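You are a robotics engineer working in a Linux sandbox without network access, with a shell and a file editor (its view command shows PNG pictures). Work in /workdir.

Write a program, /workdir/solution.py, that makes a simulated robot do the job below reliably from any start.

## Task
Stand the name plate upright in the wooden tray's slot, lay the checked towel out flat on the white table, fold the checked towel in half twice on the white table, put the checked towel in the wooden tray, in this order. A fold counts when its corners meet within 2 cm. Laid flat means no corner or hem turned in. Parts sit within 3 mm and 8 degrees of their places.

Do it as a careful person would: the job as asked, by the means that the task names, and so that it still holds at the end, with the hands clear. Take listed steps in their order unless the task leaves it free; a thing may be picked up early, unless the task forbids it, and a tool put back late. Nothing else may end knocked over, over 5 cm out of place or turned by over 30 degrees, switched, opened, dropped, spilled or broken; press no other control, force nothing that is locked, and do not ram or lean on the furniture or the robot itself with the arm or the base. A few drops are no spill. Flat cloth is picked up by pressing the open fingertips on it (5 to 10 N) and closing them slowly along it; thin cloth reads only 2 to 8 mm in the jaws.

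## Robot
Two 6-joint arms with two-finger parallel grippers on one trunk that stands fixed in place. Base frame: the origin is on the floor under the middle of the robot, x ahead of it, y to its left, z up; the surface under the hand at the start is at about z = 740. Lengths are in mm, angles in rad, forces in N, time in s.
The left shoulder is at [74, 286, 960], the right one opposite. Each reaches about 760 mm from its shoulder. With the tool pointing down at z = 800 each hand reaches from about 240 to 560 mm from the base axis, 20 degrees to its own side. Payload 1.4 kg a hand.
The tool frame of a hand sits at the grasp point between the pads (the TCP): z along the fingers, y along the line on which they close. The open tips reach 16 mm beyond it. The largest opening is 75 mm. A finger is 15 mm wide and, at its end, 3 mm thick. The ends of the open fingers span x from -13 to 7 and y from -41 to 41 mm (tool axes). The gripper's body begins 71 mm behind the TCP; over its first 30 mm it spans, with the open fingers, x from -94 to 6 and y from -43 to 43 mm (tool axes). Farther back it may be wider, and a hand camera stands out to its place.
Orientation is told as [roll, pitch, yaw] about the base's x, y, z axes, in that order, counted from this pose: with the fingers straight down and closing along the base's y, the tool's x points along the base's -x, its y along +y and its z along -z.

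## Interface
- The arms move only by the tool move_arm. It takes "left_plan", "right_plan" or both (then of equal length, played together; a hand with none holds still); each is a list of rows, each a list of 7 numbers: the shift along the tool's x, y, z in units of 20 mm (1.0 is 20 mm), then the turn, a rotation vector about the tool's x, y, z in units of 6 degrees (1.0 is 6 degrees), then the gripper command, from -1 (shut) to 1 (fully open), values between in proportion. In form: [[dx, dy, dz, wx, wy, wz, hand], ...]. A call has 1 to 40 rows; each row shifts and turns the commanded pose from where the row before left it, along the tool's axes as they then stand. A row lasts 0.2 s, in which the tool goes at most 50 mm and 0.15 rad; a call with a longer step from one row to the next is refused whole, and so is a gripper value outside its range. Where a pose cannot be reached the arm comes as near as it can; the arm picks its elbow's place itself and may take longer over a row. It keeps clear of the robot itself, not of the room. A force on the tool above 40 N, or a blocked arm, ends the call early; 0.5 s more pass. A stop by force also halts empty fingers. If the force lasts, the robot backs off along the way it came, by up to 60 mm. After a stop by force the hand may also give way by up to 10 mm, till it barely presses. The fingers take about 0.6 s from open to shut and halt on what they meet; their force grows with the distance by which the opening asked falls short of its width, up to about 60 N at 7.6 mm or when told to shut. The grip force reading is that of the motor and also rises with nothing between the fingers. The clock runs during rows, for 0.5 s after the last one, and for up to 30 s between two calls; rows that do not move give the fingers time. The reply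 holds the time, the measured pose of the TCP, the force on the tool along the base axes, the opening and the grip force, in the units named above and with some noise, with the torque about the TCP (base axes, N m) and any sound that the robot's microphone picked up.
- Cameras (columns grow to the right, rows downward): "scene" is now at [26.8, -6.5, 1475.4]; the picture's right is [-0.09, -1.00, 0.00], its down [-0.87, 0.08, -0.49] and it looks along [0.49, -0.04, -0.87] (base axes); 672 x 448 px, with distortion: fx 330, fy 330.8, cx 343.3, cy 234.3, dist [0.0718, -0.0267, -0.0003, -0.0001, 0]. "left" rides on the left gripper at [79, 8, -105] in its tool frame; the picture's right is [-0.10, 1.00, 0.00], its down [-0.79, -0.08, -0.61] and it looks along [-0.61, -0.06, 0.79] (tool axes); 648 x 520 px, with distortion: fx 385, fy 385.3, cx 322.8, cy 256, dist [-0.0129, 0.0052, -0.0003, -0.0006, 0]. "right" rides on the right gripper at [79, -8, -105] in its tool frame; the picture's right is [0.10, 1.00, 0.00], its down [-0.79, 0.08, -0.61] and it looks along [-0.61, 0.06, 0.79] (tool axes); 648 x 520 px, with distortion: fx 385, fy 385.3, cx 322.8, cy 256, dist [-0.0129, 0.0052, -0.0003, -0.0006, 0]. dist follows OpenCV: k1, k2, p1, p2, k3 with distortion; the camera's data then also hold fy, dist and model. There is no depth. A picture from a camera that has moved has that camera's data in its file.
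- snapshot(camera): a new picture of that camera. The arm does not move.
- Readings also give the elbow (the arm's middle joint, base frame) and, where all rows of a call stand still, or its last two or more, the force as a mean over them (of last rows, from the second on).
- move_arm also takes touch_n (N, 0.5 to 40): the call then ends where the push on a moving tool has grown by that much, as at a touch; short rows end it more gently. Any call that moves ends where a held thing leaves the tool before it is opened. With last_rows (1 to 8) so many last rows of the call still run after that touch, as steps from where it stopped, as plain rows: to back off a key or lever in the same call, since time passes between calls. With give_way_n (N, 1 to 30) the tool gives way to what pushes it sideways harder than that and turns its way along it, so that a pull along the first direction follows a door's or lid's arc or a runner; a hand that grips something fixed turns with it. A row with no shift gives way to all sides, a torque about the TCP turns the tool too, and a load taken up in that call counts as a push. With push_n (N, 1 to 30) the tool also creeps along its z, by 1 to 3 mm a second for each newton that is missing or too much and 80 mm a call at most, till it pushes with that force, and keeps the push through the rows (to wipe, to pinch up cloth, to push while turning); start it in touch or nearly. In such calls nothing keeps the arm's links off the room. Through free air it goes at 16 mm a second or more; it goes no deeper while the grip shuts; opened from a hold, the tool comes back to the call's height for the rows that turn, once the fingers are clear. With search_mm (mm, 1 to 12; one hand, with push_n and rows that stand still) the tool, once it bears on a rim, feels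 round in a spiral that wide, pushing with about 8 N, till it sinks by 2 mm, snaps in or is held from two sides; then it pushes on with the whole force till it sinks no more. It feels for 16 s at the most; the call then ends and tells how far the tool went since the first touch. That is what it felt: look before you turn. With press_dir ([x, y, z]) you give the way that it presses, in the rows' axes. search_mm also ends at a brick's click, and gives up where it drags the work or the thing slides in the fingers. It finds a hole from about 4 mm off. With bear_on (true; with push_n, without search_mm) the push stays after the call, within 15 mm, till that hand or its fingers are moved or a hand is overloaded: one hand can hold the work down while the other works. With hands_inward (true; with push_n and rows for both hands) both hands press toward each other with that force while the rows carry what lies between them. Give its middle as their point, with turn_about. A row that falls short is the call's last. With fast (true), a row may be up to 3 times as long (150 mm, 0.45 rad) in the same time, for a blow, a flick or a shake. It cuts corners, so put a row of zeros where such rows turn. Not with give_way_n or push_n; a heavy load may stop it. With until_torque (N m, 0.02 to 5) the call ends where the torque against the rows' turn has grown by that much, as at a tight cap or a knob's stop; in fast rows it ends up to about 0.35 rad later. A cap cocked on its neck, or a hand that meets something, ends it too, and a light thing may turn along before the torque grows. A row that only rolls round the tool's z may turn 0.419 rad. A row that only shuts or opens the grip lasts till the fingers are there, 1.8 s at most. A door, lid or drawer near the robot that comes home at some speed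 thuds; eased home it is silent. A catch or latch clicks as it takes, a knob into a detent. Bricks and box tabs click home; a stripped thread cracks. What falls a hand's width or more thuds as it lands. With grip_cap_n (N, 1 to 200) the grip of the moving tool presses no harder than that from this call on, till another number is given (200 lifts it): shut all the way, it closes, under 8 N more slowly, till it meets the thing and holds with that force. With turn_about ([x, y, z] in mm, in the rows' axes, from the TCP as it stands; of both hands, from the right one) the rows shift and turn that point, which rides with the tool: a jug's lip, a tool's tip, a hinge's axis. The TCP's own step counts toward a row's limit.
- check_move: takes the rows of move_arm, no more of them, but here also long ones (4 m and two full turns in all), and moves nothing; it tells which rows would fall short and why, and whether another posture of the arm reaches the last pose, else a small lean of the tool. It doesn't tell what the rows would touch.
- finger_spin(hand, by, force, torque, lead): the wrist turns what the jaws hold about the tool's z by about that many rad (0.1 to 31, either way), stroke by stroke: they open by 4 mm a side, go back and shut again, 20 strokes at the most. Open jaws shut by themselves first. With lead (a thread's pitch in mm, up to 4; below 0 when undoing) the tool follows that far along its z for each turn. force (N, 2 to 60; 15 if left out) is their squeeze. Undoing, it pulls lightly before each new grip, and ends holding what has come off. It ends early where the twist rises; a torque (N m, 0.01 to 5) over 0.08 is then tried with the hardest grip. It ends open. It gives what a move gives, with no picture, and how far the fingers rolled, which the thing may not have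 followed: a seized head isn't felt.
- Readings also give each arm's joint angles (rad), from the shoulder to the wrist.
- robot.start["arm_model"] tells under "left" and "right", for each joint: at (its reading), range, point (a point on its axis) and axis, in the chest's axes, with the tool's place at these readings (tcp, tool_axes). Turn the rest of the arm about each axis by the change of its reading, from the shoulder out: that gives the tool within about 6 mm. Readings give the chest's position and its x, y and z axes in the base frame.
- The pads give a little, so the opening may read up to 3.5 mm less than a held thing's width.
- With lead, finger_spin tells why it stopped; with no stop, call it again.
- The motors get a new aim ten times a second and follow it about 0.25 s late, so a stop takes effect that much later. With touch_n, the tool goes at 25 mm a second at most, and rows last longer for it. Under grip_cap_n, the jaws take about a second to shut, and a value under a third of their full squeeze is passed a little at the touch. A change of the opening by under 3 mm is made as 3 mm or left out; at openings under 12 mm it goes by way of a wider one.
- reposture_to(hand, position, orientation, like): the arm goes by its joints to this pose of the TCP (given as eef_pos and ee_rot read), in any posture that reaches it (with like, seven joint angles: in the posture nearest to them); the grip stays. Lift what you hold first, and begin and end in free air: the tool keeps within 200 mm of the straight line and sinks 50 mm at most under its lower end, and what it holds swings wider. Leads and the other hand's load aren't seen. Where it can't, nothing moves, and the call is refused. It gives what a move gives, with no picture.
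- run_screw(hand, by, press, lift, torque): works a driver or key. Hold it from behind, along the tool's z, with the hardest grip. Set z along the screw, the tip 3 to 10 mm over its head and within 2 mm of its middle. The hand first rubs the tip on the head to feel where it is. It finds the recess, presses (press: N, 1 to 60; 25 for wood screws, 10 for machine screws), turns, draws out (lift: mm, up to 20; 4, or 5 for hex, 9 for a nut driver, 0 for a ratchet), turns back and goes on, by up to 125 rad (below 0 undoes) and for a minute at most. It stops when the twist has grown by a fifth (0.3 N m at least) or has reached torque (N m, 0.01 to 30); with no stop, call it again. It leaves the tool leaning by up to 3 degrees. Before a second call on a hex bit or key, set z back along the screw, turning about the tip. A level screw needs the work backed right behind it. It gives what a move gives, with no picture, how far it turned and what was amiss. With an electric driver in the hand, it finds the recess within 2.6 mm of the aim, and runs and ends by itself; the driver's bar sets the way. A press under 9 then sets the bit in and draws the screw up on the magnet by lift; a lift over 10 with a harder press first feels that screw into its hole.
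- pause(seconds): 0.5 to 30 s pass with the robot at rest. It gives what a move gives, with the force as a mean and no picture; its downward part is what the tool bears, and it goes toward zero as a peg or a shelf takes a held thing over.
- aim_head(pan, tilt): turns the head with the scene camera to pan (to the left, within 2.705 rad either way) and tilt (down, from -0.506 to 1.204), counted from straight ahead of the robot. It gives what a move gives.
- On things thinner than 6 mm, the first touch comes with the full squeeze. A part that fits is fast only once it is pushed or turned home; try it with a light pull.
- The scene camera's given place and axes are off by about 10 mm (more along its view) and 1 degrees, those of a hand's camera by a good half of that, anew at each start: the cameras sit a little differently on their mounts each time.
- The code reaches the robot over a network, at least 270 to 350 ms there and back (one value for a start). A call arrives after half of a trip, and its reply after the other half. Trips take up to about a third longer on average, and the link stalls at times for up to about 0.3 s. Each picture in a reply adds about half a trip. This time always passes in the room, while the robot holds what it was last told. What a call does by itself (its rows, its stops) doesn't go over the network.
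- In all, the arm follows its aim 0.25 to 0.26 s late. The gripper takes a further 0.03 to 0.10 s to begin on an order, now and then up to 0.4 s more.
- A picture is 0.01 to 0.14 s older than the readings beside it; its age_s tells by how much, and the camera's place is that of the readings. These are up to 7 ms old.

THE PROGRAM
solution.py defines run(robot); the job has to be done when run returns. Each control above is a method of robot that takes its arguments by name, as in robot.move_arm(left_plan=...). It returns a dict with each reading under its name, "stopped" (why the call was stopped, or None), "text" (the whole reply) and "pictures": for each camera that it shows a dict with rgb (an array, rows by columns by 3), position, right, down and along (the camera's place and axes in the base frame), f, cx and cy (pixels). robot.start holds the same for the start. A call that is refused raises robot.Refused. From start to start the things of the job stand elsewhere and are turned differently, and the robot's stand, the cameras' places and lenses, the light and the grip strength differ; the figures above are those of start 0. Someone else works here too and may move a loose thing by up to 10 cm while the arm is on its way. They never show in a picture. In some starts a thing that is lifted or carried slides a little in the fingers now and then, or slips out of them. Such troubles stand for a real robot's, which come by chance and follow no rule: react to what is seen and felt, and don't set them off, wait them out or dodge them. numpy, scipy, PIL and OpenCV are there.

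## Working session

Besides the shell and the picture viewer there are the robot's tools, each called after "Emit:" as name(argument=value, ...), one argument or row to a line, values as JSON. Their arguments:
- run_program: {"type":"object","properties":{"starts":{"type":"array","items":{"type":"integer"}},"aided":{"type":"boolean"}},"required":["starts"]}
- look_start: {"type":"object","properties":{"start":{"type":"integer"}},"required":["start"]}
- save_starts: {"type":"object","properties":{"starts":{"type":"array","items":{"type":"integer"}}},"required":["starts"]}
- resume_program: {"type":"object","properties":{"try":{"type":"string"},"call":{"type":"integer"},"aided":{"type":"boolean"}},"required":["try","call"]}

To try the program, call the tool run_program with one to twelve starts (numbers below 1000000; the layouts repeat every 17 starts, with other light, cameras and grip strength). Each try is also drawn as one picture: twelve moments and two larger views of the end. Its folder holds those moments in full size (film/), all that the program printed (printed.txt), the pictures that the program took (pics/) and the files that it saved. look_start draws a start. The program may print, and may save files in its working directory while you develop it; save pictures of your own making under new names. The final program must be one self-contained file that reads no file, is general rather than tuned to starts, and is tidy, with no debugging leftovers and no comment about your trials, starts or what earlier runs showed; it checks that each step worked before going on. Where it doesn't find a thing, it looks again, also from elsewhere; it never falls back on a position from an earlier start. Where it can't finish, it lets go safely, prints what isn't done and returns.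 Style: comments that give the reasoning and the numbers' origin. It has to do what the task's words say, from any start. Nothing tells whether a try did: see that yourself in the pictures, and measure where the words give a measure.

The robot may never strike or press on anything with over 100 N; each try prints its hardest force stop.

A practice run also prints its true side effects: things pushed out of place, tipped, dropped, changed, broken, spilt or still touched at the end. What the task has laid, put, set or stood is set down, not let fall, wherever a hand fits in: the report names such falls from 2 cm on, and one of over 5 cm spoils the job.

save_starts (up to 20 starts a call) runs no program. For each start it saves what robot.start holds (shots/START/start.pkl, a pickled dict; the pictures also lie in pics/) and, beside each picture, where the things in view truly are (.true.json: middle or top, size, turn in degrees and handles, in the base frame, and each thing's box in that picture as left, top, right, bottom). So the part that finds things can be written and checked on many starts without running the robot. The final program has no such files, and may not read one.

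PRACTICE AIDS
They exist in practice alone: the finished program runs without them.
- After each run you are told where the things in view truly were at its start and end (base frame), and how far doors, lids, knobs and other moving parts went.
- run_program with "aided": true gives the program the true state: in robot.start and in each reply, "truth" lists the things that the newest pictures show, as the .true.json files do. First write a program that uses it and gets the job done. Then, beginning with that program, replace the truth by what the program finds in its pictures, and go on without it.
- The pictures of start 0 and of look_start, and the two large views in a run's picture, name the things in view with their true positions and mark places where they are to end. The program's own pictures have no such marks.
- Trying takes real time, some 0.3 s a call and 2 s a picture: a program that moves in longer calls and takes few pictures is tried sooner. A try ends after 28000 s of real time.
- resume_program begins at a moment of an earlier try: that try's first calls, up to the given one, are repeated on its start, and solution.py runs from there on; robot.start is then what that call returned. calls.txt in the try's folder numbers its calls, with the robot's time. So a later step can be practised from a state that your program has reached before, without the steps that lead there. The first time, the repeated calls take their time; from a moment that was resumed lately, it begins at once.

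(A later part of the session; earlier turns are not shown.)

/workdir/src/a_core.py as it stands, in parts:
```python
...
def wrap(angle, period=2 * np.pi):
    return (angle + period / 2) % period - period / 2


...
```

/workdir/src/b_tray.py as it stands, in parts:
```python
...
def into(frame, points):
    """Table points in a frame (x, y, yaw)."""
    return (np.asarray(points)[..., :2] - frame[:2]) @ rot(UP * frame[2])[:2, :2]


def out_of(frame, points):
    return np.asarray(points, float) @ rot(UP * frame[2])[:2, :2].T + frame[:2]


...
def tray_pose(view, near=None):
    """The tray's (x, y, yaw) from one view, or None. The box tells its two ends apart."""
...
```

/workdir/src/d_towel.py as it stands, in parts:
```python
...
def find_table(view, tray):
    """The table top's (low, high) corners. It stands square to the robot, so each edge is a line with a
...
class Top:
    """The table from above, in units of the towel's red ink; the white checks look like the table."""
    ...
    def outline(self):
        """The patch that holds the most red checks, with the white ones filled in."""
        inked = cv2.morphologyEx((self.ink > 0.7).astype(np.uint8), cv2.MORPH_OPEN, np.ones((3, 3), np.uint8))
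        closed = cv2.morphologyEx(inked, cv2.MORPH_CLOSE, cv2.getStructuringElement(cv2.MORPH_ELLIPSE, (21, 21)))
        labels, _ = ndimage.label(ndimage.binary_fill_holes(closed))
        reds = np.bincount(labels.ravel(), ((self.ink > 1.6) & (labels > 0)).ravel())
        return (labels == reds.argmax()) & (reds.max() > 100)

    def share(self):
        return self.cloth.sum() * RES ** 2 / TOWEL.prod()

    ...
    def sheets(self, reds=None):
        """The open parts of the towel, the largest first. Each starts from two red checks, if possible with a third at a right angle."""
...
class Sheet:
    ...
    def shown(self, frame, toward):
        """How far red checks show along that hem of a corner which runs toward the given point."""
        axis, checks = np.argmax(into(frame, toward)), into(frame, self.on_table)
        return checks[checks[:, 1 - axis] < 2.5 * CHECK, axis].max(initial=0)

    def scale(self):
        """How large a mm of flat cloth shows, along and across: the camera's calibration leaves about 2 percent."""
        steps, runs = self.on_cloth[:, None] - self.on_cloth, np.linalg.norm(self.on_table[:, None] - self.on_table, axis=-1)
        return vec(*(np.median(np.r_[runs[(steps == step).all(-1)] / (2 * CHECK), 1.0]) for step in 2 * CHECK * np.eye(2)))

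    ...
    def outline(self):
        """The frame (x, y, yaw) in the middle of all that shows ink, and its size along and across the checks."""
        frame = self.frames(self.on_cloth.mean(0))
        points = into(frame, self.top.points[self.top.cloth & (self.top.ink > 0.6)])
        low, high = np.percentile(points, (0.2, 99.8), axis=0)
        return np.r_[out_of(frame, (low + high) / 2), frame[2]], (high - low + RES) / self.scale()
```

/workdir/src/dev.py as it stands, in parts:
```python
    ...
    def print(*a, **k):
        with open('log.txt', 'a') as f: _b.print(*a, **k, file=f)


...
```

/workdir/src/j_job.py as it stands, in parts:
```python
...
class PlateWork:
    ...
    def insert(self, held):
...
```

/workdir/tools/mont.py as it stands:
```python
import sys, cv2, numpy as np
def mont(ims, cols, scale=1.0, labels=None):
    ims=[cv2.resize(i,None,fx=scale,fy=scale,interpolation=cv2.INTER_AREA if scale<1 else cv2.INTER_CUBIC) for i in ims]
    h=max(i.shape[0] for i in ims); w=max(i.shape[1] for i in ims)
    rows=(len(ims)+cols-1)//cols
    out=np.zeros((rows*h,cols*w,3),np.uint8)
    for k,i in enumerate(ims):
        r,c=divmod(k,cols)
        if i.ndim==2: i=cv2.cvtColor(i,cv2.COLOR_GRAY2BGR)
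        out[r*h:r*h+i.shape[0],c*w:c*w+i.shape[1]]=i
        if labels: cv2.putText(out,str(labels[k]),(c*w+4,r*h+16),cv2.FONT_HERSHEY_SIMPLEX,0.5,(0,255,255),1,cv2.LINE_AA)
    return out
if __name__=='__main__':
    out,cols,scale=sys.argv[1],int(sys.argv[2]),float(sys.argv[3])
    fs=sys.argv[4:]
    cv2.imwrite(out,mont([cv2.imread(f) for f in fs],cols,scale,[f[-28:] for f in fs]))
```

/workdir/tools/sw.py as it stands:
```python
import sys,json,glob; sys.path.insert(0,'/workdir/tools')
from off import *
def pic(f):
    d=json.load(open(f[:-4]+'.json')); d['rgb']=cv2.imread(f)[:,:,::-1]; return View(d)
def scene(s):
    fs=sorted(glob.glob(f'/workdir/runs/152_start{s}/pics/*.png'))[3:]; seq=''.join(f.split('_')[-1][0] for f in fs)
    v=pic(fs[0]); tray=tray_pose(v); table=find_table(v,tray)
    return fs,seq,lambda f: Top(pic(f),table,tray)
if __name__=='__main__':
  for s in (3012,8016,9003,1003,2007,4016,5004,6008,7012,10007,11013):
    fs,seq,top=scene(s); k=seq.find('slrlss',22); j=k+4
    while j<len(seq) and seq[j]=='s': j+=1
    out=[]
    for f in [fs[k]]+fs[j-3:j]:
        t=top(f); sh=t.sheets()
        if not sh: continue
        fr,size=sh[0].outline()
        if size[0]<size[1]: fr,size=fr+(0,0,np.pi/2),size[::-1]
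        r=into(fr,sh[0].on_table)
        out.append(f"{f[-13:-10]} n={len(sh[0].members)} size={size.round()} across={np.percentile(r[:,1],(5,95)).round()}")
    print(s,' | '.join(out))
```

View /workdir/tmp/a.png

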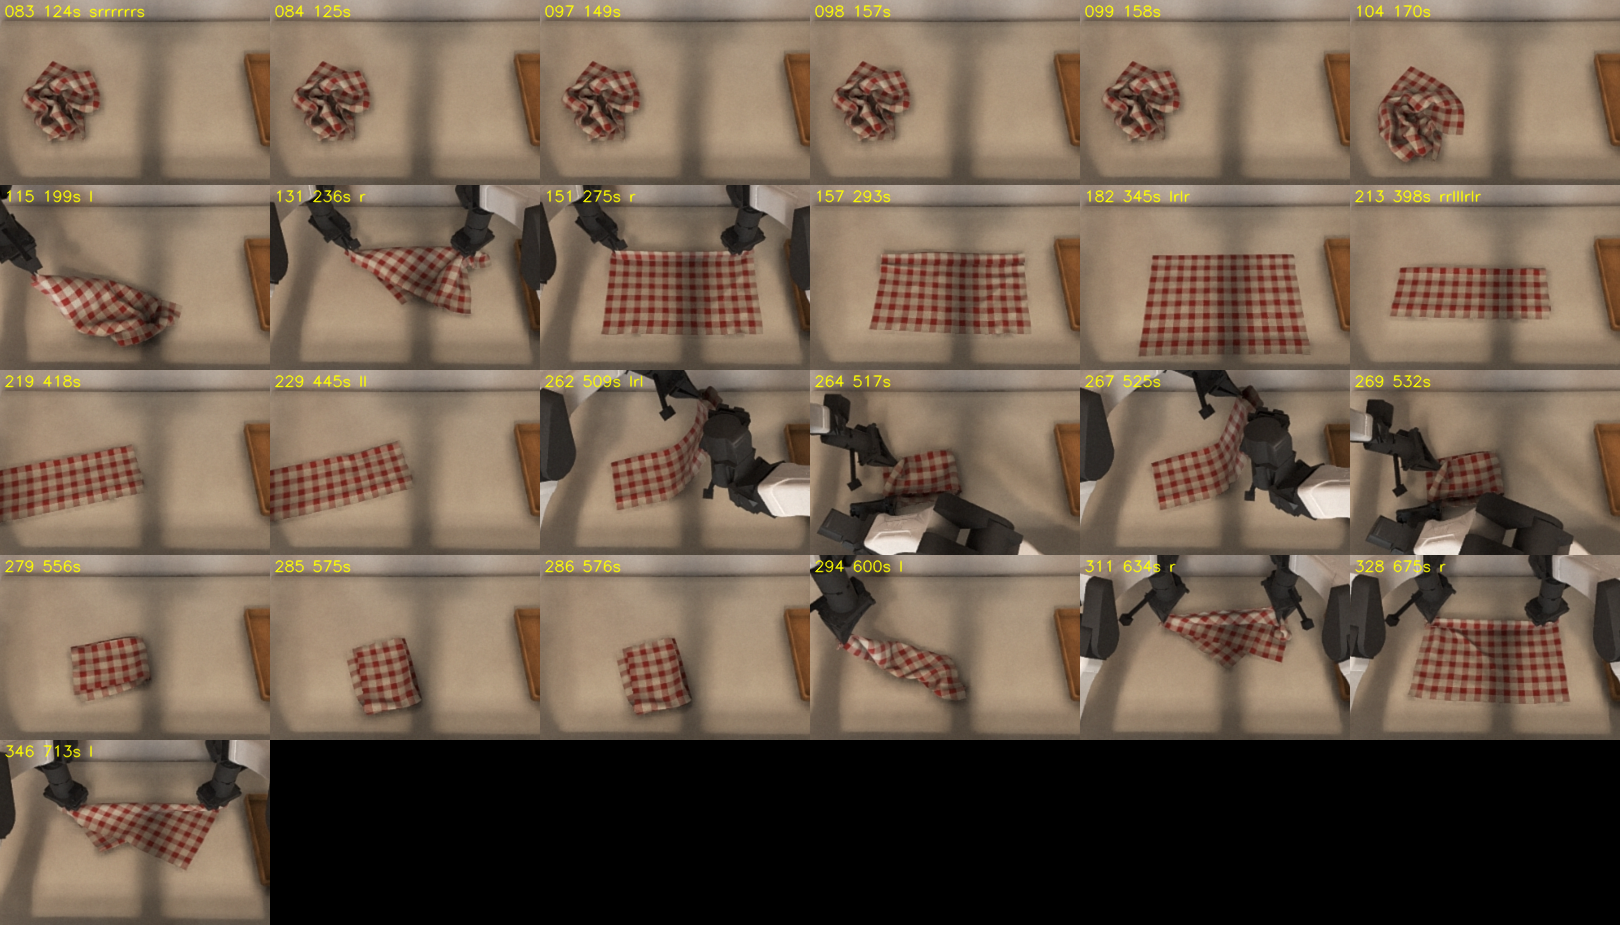

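View /workdir/tmp/b.png

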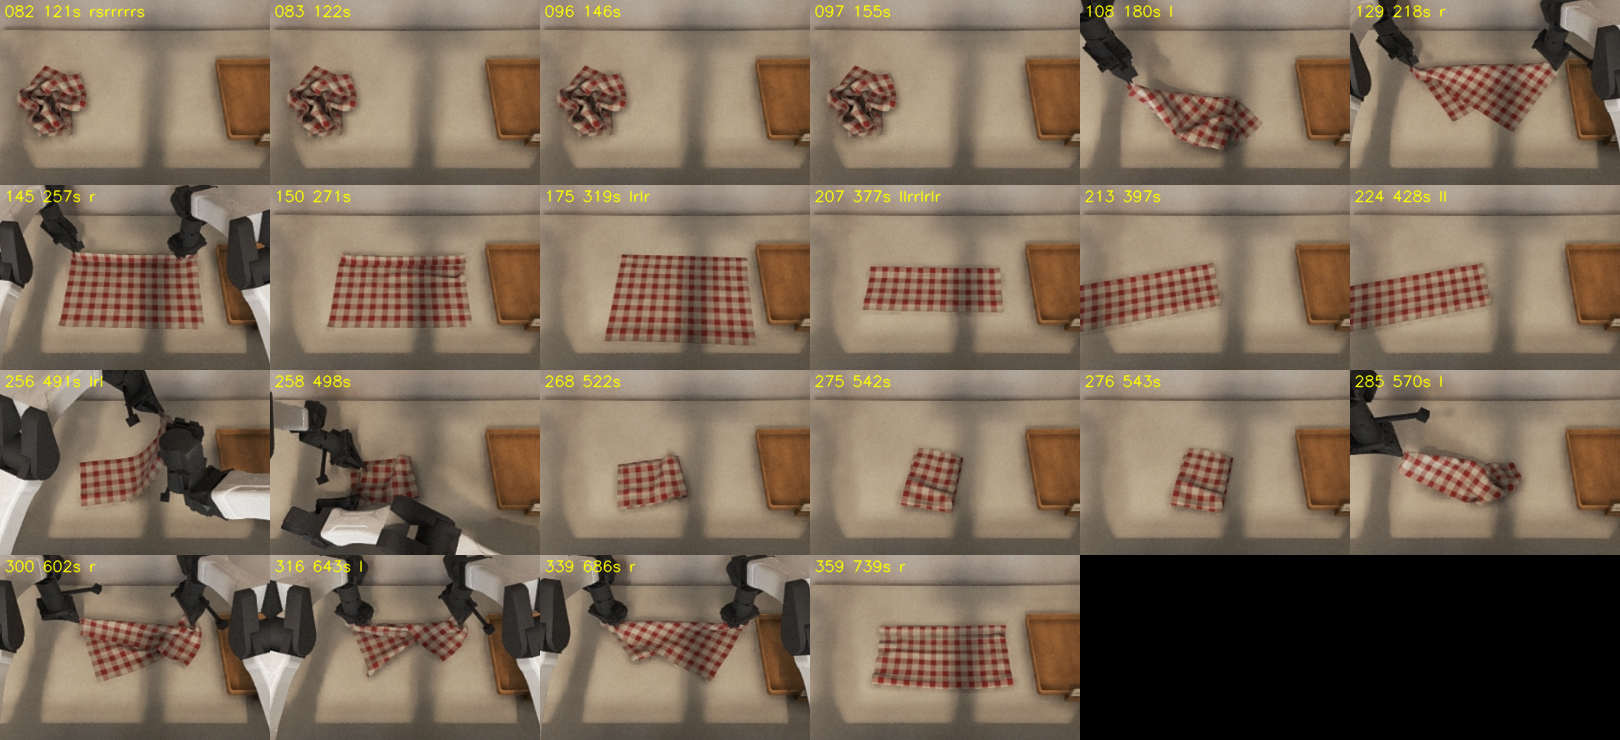

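View /workdir/tmp/c.png

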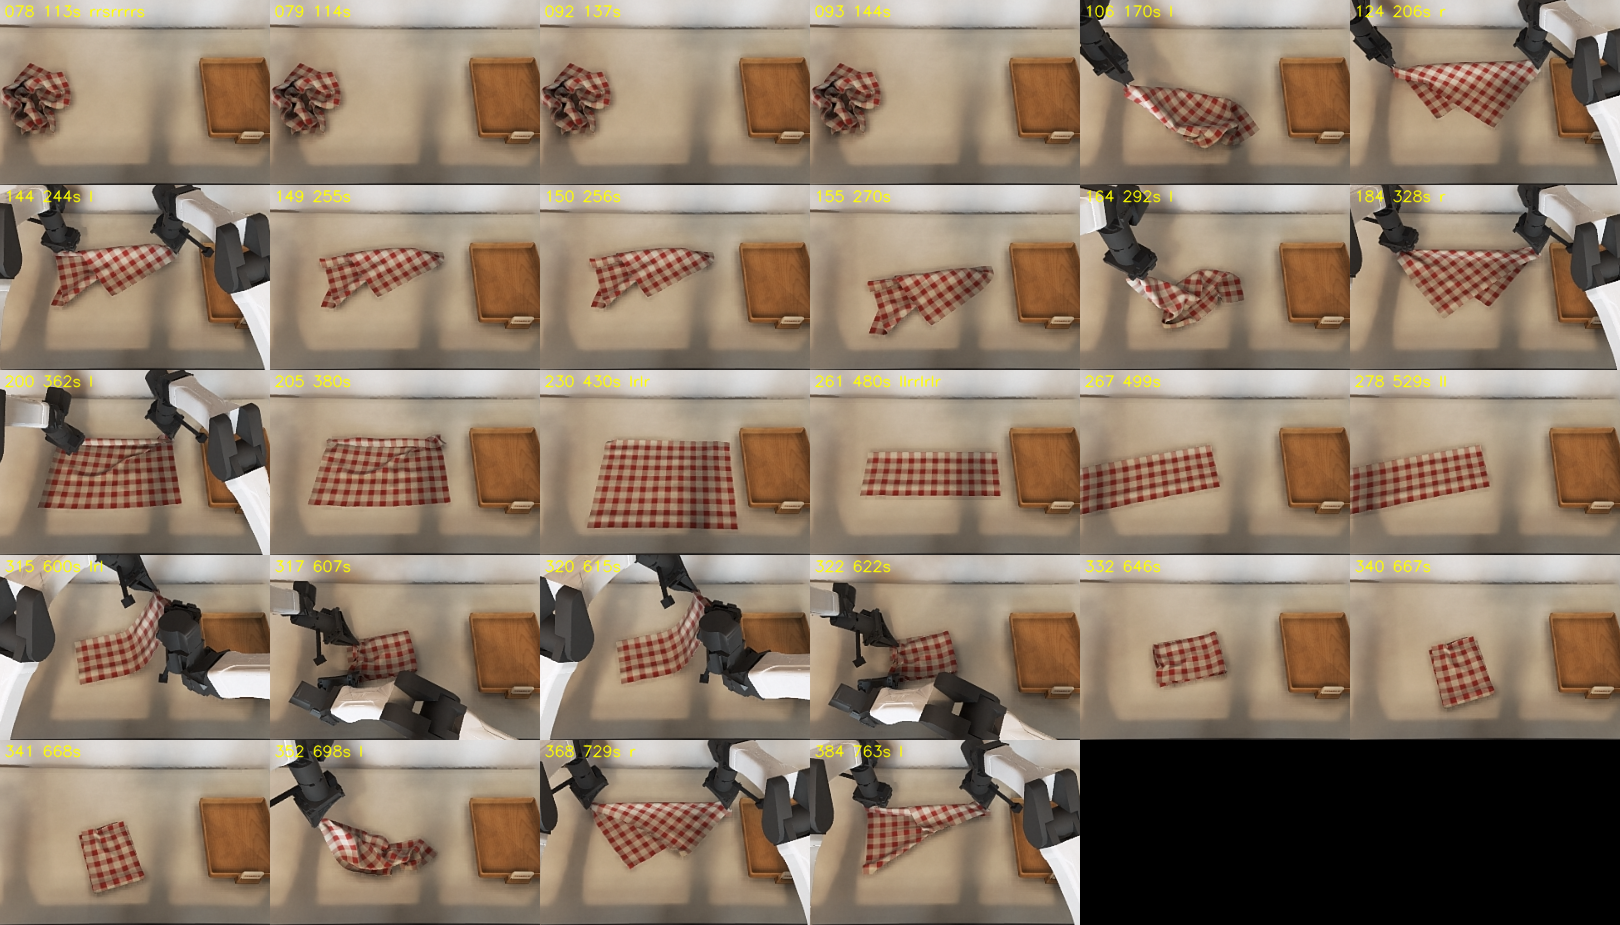

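View /workdir/tmp/d.png

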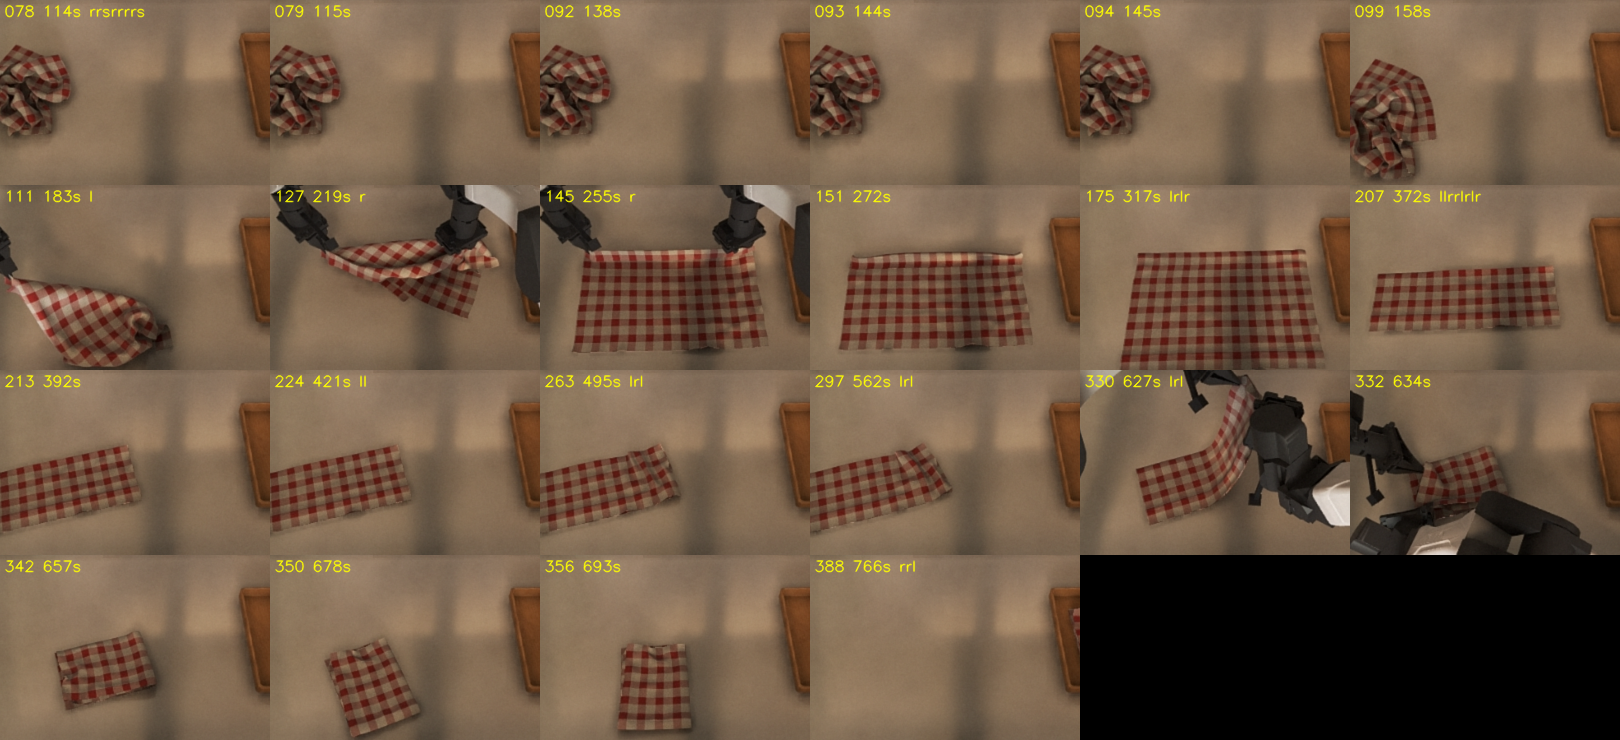

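```bash
cd /workdir; cat > tools/sw4.py <<'E'
import sys; sys.path.insert(0,'/workdir/tools')
from sw import *
def setup(d):
    fs=sorted(glob.glob(f'/workdir/runs/{d}/pics/*_scene.png'))[1:]
    v=pic(fs[0]); tray=tray_pose(v); table=find_table(v,tray)
    return lambda n: Top(pic(f'/workdir/runs/{d}/pics/{n:03d}_scene.png'),table,tray)
if __name__=='__main__':
  for s,ns in ((20402,(279,285)),(23812,(268,275)),(34015,(332,340)),(30609,(342,350,356))):
    top=setup(f'153_start{s}')
    for n in ns:
        t=top(n); sh=t.sheets(); fr,size=sh[0].outline()
        if size[0]<size[1]: fr,size=fr+(0,0,np.pi/2),size[::-1]
        r=into(fr,sh[0].on_table)
        print(s,n,len(sh[0].members),size.round(),np.sort(size[1]/2+np.percentile(r[:,1],(5,95))*(1,-1)).round(),np.sort(size[0]/2+np.percentile(r[:,0],(5,95))*(1,-1)).round(),sh[0].scale().round(3).tolist())
  for d,ns in (('152_start12000',(130,)),('153_start34015',(124,184,200,368)),('153_start20402',(131,151,311,328,346)),('153_start23812',(129,145,300,316,339))):
    top=setup(d)
    for n in ns:
        t=top(n); sh=t.sheets()
        print(d[9:],n,'share %.2f'%t.share(),[len(x.members) for x in sh[:3]],' ; '.join(f"{f[:2].round()} {np.degrees(wrap(f[2])):.0f} fl{c.flaw:.2f} sh {x.shown(f,out_of(f,(9,0))):.0f}/{x.shown(f,out_of(f,(0,9))):.0f}" for x in sh for c in x.corners if c.flaw<0.45 for f in [c.frame]))
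E
python3 tools/sw4.py; python3 - <<'E'
import sys,cv2
sys.path.insert(0,'tools')
from mont import mont
fs=['20402/pics/279','20402/pics/285','23812/pics/268','23812/pics/275','34015/pics/332','34015/pics/340']
cv2.imwrite('tmp/a.png',mont([cv2.imread(f'runs/153_start{f}_scene.png')[190:295,255:370] for f in fs],6,2.6,fs))
E
```

```text
20402 279 20 [210. 178.] [22. 37.] [25. 28.] [0.975, 0.978]
20402 285 20 [222. 182.] [30. 35.] [32. 38.] [0.957, 0.957]
23812 268 19 [214. 169.] [21. 33.] [28. 35.] [0.962, 0.95]
23812 275 14 [215. 175.] [18. 42.] [25. 81.] [0.972, 0.948]
34015 332 29 [229. 180.] [16. 22.] [19. 21.] [0.952, 0.915]
34015 340 25 [230. 173.] [18. 41.] [21. 22.] [0.96, 0.927]
30609 342 20 [218. 167.] [25. 31.] [28. 35.] [0.963, 0.932]
30609 350 20 [222. 165.] [22. 30.] [32. 36.] [0.957, 0.945]
30609 356 20 [221. 164.] [20. 29.] [32. 34.] [0.959, 0.95]
12000 130 share 0.52 [46] [347.  -9.] -34 fl0.17 sh 252/360
34015 124 share 0.53 [42, 9, 5] [ 590. -166.] 55 fl0.34 sh 68/270 ; [395. 173.] -50 fl0.31 sh 48/189
34015 184 share 0.52 [37, 7, 2] [347. 152.] -50 fl0.34 sh 380/189 ; [385.  15.] -38 fl0.30 sh 164/47
34015 200 share 0.71 [69] [336. 314.] -94 fl0.29 sh 415/200 ; [ 346. -114.] 4 fl0.23 sh 207/397
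34015 368 share 0.53 [33, 21] [362. 163.] -54 fl0.28 sh 164/242
20402 131 share 0.39 [19, 12, 5] [ 365. -152.] -19 fl0.16 sh 83/133
20402 151 share 0.77 [66, 5] [315. 214.] -89 fl0.10 sh 397/233 ; [ 316. -213.] 1 fl0.10 sh 233/416
20402 311 share 0.36 [23, 4, 4] [ 441. -163.] -19 fl0.20 sh 49/358 ; [414. -14.] -38 fl0.28 sh 30/144
20402 328 share 0.75 [64, 8] [337. 230.] -94 fl0.23 sh 418/188 ; [ 323. -201.] 2 fl0.13 sh 231/360
20402 346 share 0.44 [37] [ 369. -116.] -29 fl0.10 sh 224/372
23812 129 share 0.53 [45, 6] [350. -60.] -35 fl0.19 sh 255/380 ; [386. 123.] -54 fl0.13 sh 48/185
23812 145 share 0.77 [66, 5, 2] [325. 248.] -92 fl0.15 sh 399/228 ; [ 316. -181.] -0 fl0.16 sh 230/418
23812 300 share 0.45 [16, 15, 14] [366. 141.] -69 fl0.18 sh 182/180 ; [ 424. -138.] -32 fl0.19 sh 121/123
23812 316 share 0.31 [14, 11, 2] [440. -93.] -47 fl0.21 sh 123/128 ; [390. 136.] -66 fl0.43 sh 68/135
23812 339 share 0.43 [36] [369. -81.] -31 fl0.16 sh 222/369
```

View /workdir/tmp/a.png

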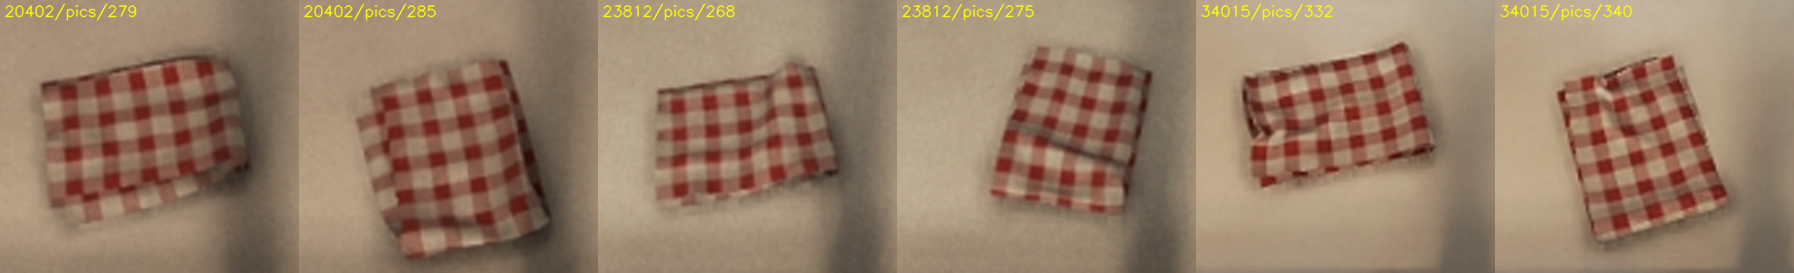

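```bash
cd /workdir; ls src; grep -n "PATIENCE" -r src; cat src/l_flat.py | head -150
```

```text
a_core.py
b_tray.py
c_plate.py
d_towel.py
dev.py
j_job.py
k_cloth.py
l_flat.py
m_fold.py
n_main.py
src/m_fold.py:71:                if self.body.now["time"] > PATIENCE + 340:        # what folding and stowing take
src/l_flat.py:6:PATIENCE = 740.0                 # s on the clock; laying the towel out takes about 200
src/l_flat.py:37:            if self.body.now["time"] > PATIENCE:


# ---------------------------------------------------------------- step 2: laying the towel flat

HEM_SPAN = WIDE_SPAN + 30        # with room to open the jaws
PATIENCE = 740.0                 # s on the clock; laying the towel out takes about 200


def corner_spot(frame, toward):
    """The grip at a corner, for the one of its two hems that runs more nearly toward that heading."""
    axis = int(np.sin(toward - frame[2] - np.pi / 4) > 0)
    return Spot(out_of(frame, np.roll(HEM_GRIP, axis)), frame[2] + np.pi / 2 * (1 - axis), frame[2] + np.pi / 4)


def clean_corners(sheets):
    return [corner.frame for sheet in sheets for corner in sheet.corners if corner.flaw < CLEAN]


def hem_spots(sheet, k, insets):
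    """The two grips on the hem that starts at corner k, and how far apart they are on the cloth.
    A flap that is turned in may reach 30 mm farther than it shows."""
    first, last = HEM_GRIP[0] + insets + 30 * (insets > 0)
    span = TOWEL[k % 2] - first - last
    frames = sheet.frames(out_of(CORNERS[k], vec((first, HEM_GRIP[1]), (first + span, HEM_GRIP[1])))) + (0, 0, CORNERS[k][2])
    return [Spot(frame[:2], frame[2] + np.pi / 2, frame[2] + turn) for frame, turn in zip(frames, (np.pi / 4, 3 * np.pi / 4))], span


class Flattening(ClothHands):
    """Looks, does what helps most, and looks again."""

    def run(self, lead=None):
        self.lead = lead                                           # the direction in which a corner is known to lie
        self.before, self.stalls, fetched = np.inf, 0, False       # before: the faults before the last pass
        self.cornered = set()                                      # the hands whose last grip was on a true corner
        self.brushed = set()                                       # the corners that were brushed open since the last pass
        for _ in range(30):
            if self.body.now["time"] > PATIENCE:
                break
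            top = self.station.find_towel()
            sheets = top.sheets()
            try:
                if sheets and self.stalls < 2 and (result := self.improve(sheets, fetched)):
                    if result == "flat":
                        return sheets[0]
                else:
                    self.before, self.stalls = np.inf, 0
                    self.open_up(top, sheets, fetched)
                fetched = False
            except OutOfReach:
                self.put_down()
                self.stalls += fetched
                fetched = True
                self.fetch(self.look())
            except Lost:
                self.put_down()
                self.stalls += 1
        raise Trouble("the towel does not lie flat")

    def improve(self, sheets, fetched):
        """One step with a towel that shows some of a hem: returns "flat", "tried", or None if there is too little."""
        sheet, near = sheets[0], self.room()[0]
        faults, before, self.before = sheet.faults().sum(), self.before, np.inf
        flawed = {k for k in range(4) if sheet.corners[k].flaw > CLEAN}
        if faults <= 6:
            for k in sorted(flawed | {sheet.white_corner(), (sheet.white_corner() + 2) % 4}):
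                try:
                    state = self.brush(sheet, k)
                except OutOfReach:
                    if k in flawed or not fetched:
                        raise
                    continue
                if state == "open":
                    continue
                if state == "tucked":
                    self.turn_over(sheet, k - k % 2)
                elif k in self.brushed:         # it has sprung back
                    self.hem_pass(sheet, k - k % 2, vec(0, 0))
                else:
                    self.brushed.add(k)
                return "tried"
            if faults <= 1 + len(flawed) and sheet.slack() < 12 and abs(np.sin(sheet.corners[0].frame[2])) > 0.7:
                if min(corner.frame[0] for corner in sheet.corners) < near:
                    raise OutOfReach
                return "flat"
        options = []
        for part in sheets[:2]:
            for k in (0, 2):
                insets = part.insets(k)
                spots, span = hem_spots(part, k, insets)
                run = spots[1].point - spots[0].point
                if min(span, norm(run)) >= HEM_SPAN and abs(run[0]) < 1.4 * abs(run[1]):
                    reached = self.within_reach(by_hand(spots))
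                    if reached or not fetched:
                        options.append((span + 50 * reached - 0.1 * spots[0].point[0], part, k, insets))
        if not options:
            return None
        _, part, k, insets = max(options, key=lambda option: option[0])
        stalled = faults > 0.75 * before
        if stalled and part is sheet and not insets.any():
            self.turn_over(sheet, 2 - k)
        else:
            self.stalls = self.stalls + 1 if stalled else self.stalls * (before == np.inf)
            self.hem_pass(part, k, insets)
            self.before = faults
        return "tried"

    def fetch(self, top):
        """Drags the towel within better reach, or back from over the table's edge. Fingertips that only press leave no crease."""
        if not top.cloth.any():
            return
        points, (near, _, y) = top.inner(1), self.room()
        middle, front = points.mean(0), points[:, 0].min()
        if top.share() > 0.8:           # spread out, it has all its corners within reach only there
            shift = vec(max(near + 32, 255) - front, y - middle[1])
        else:
            shift = vec(near + 35 - front if front < near + 8 else max(415 - middle[0], max(near - 30, 245) - front), y - middle[1])
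        shift[1] *= min(1, 40 / abs(shift[1] + 1e-9)) if top.share() < 0.45 and abs(shift[1]) < 330 else 1
        point = points[np.linalg.norm(points - middle - 50 * unit(shift), axis=1).argmin()]
        hand = self.nearer_hand(point + shift / 2)
        try:
            poses = [self.pinch_pose(hand, Spot(place, self.azimuth(hand, point) + np.pi / 2, self.azimuth(hand, point)), 60)
                     for place in (point, point + shift)]
        except OutOfReach:
            return
        self.hover({hand: poses[0]}, 60, opening(60))
        self.body.move({hand: [self.pressed(hand, *pose, 6) for pose in poses] + [(poses[1][0] + 60 * UP, poses[1][1])]}, step=12)

    def inspect(self, hand, top, point, inward):
        """Looks closely at an end of the towel. Returns the frame of an open corner there, the close view, and the
        shift from the scene view to it; frame and shift are None where they don't show."""
        close = self.peer({hand: Spot(point, self.azimuth(hand, point) + np.pi / 2, inward)}, 70)[hand]
        frames = [frame for frame in clean_corners(close.sheets()) if norm(out_of(frame, (28, 28)) - point) < 60]
        shift, likeness = top.offset(close, point, vec(0, 0), 70, 18)
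        return min(frames, key=lambda frame: norm(frame[:2] - point), default=None), close, shift if likeness > 0.6 else None

    def take_end(self, hand, top, ends):
        """Pinches the first of these ends that proves to be an open corner, or else the first within reach."""
        plain = None
        for end in ends:
            point = top.within(end, 40)
            inward = heading(point - end)
            try:
                frame, close, shift = self.inspect(hand, top, point, inward)
            except OutOfReach:
                continue
            if frame is not None:       # the hem whose grip turns the wrist least
                ahead = self.azimuth(hand, point) - SIDE[hand] * 0.3
                self.cornered.add(hand)
                return self.pinch({hand: corner_spot(frame, ahead if np.cos(ahead - frame[2] - np.pi / 4) > 0 else ahead + np.pi)})
            if plain is None and shift is not None:
```

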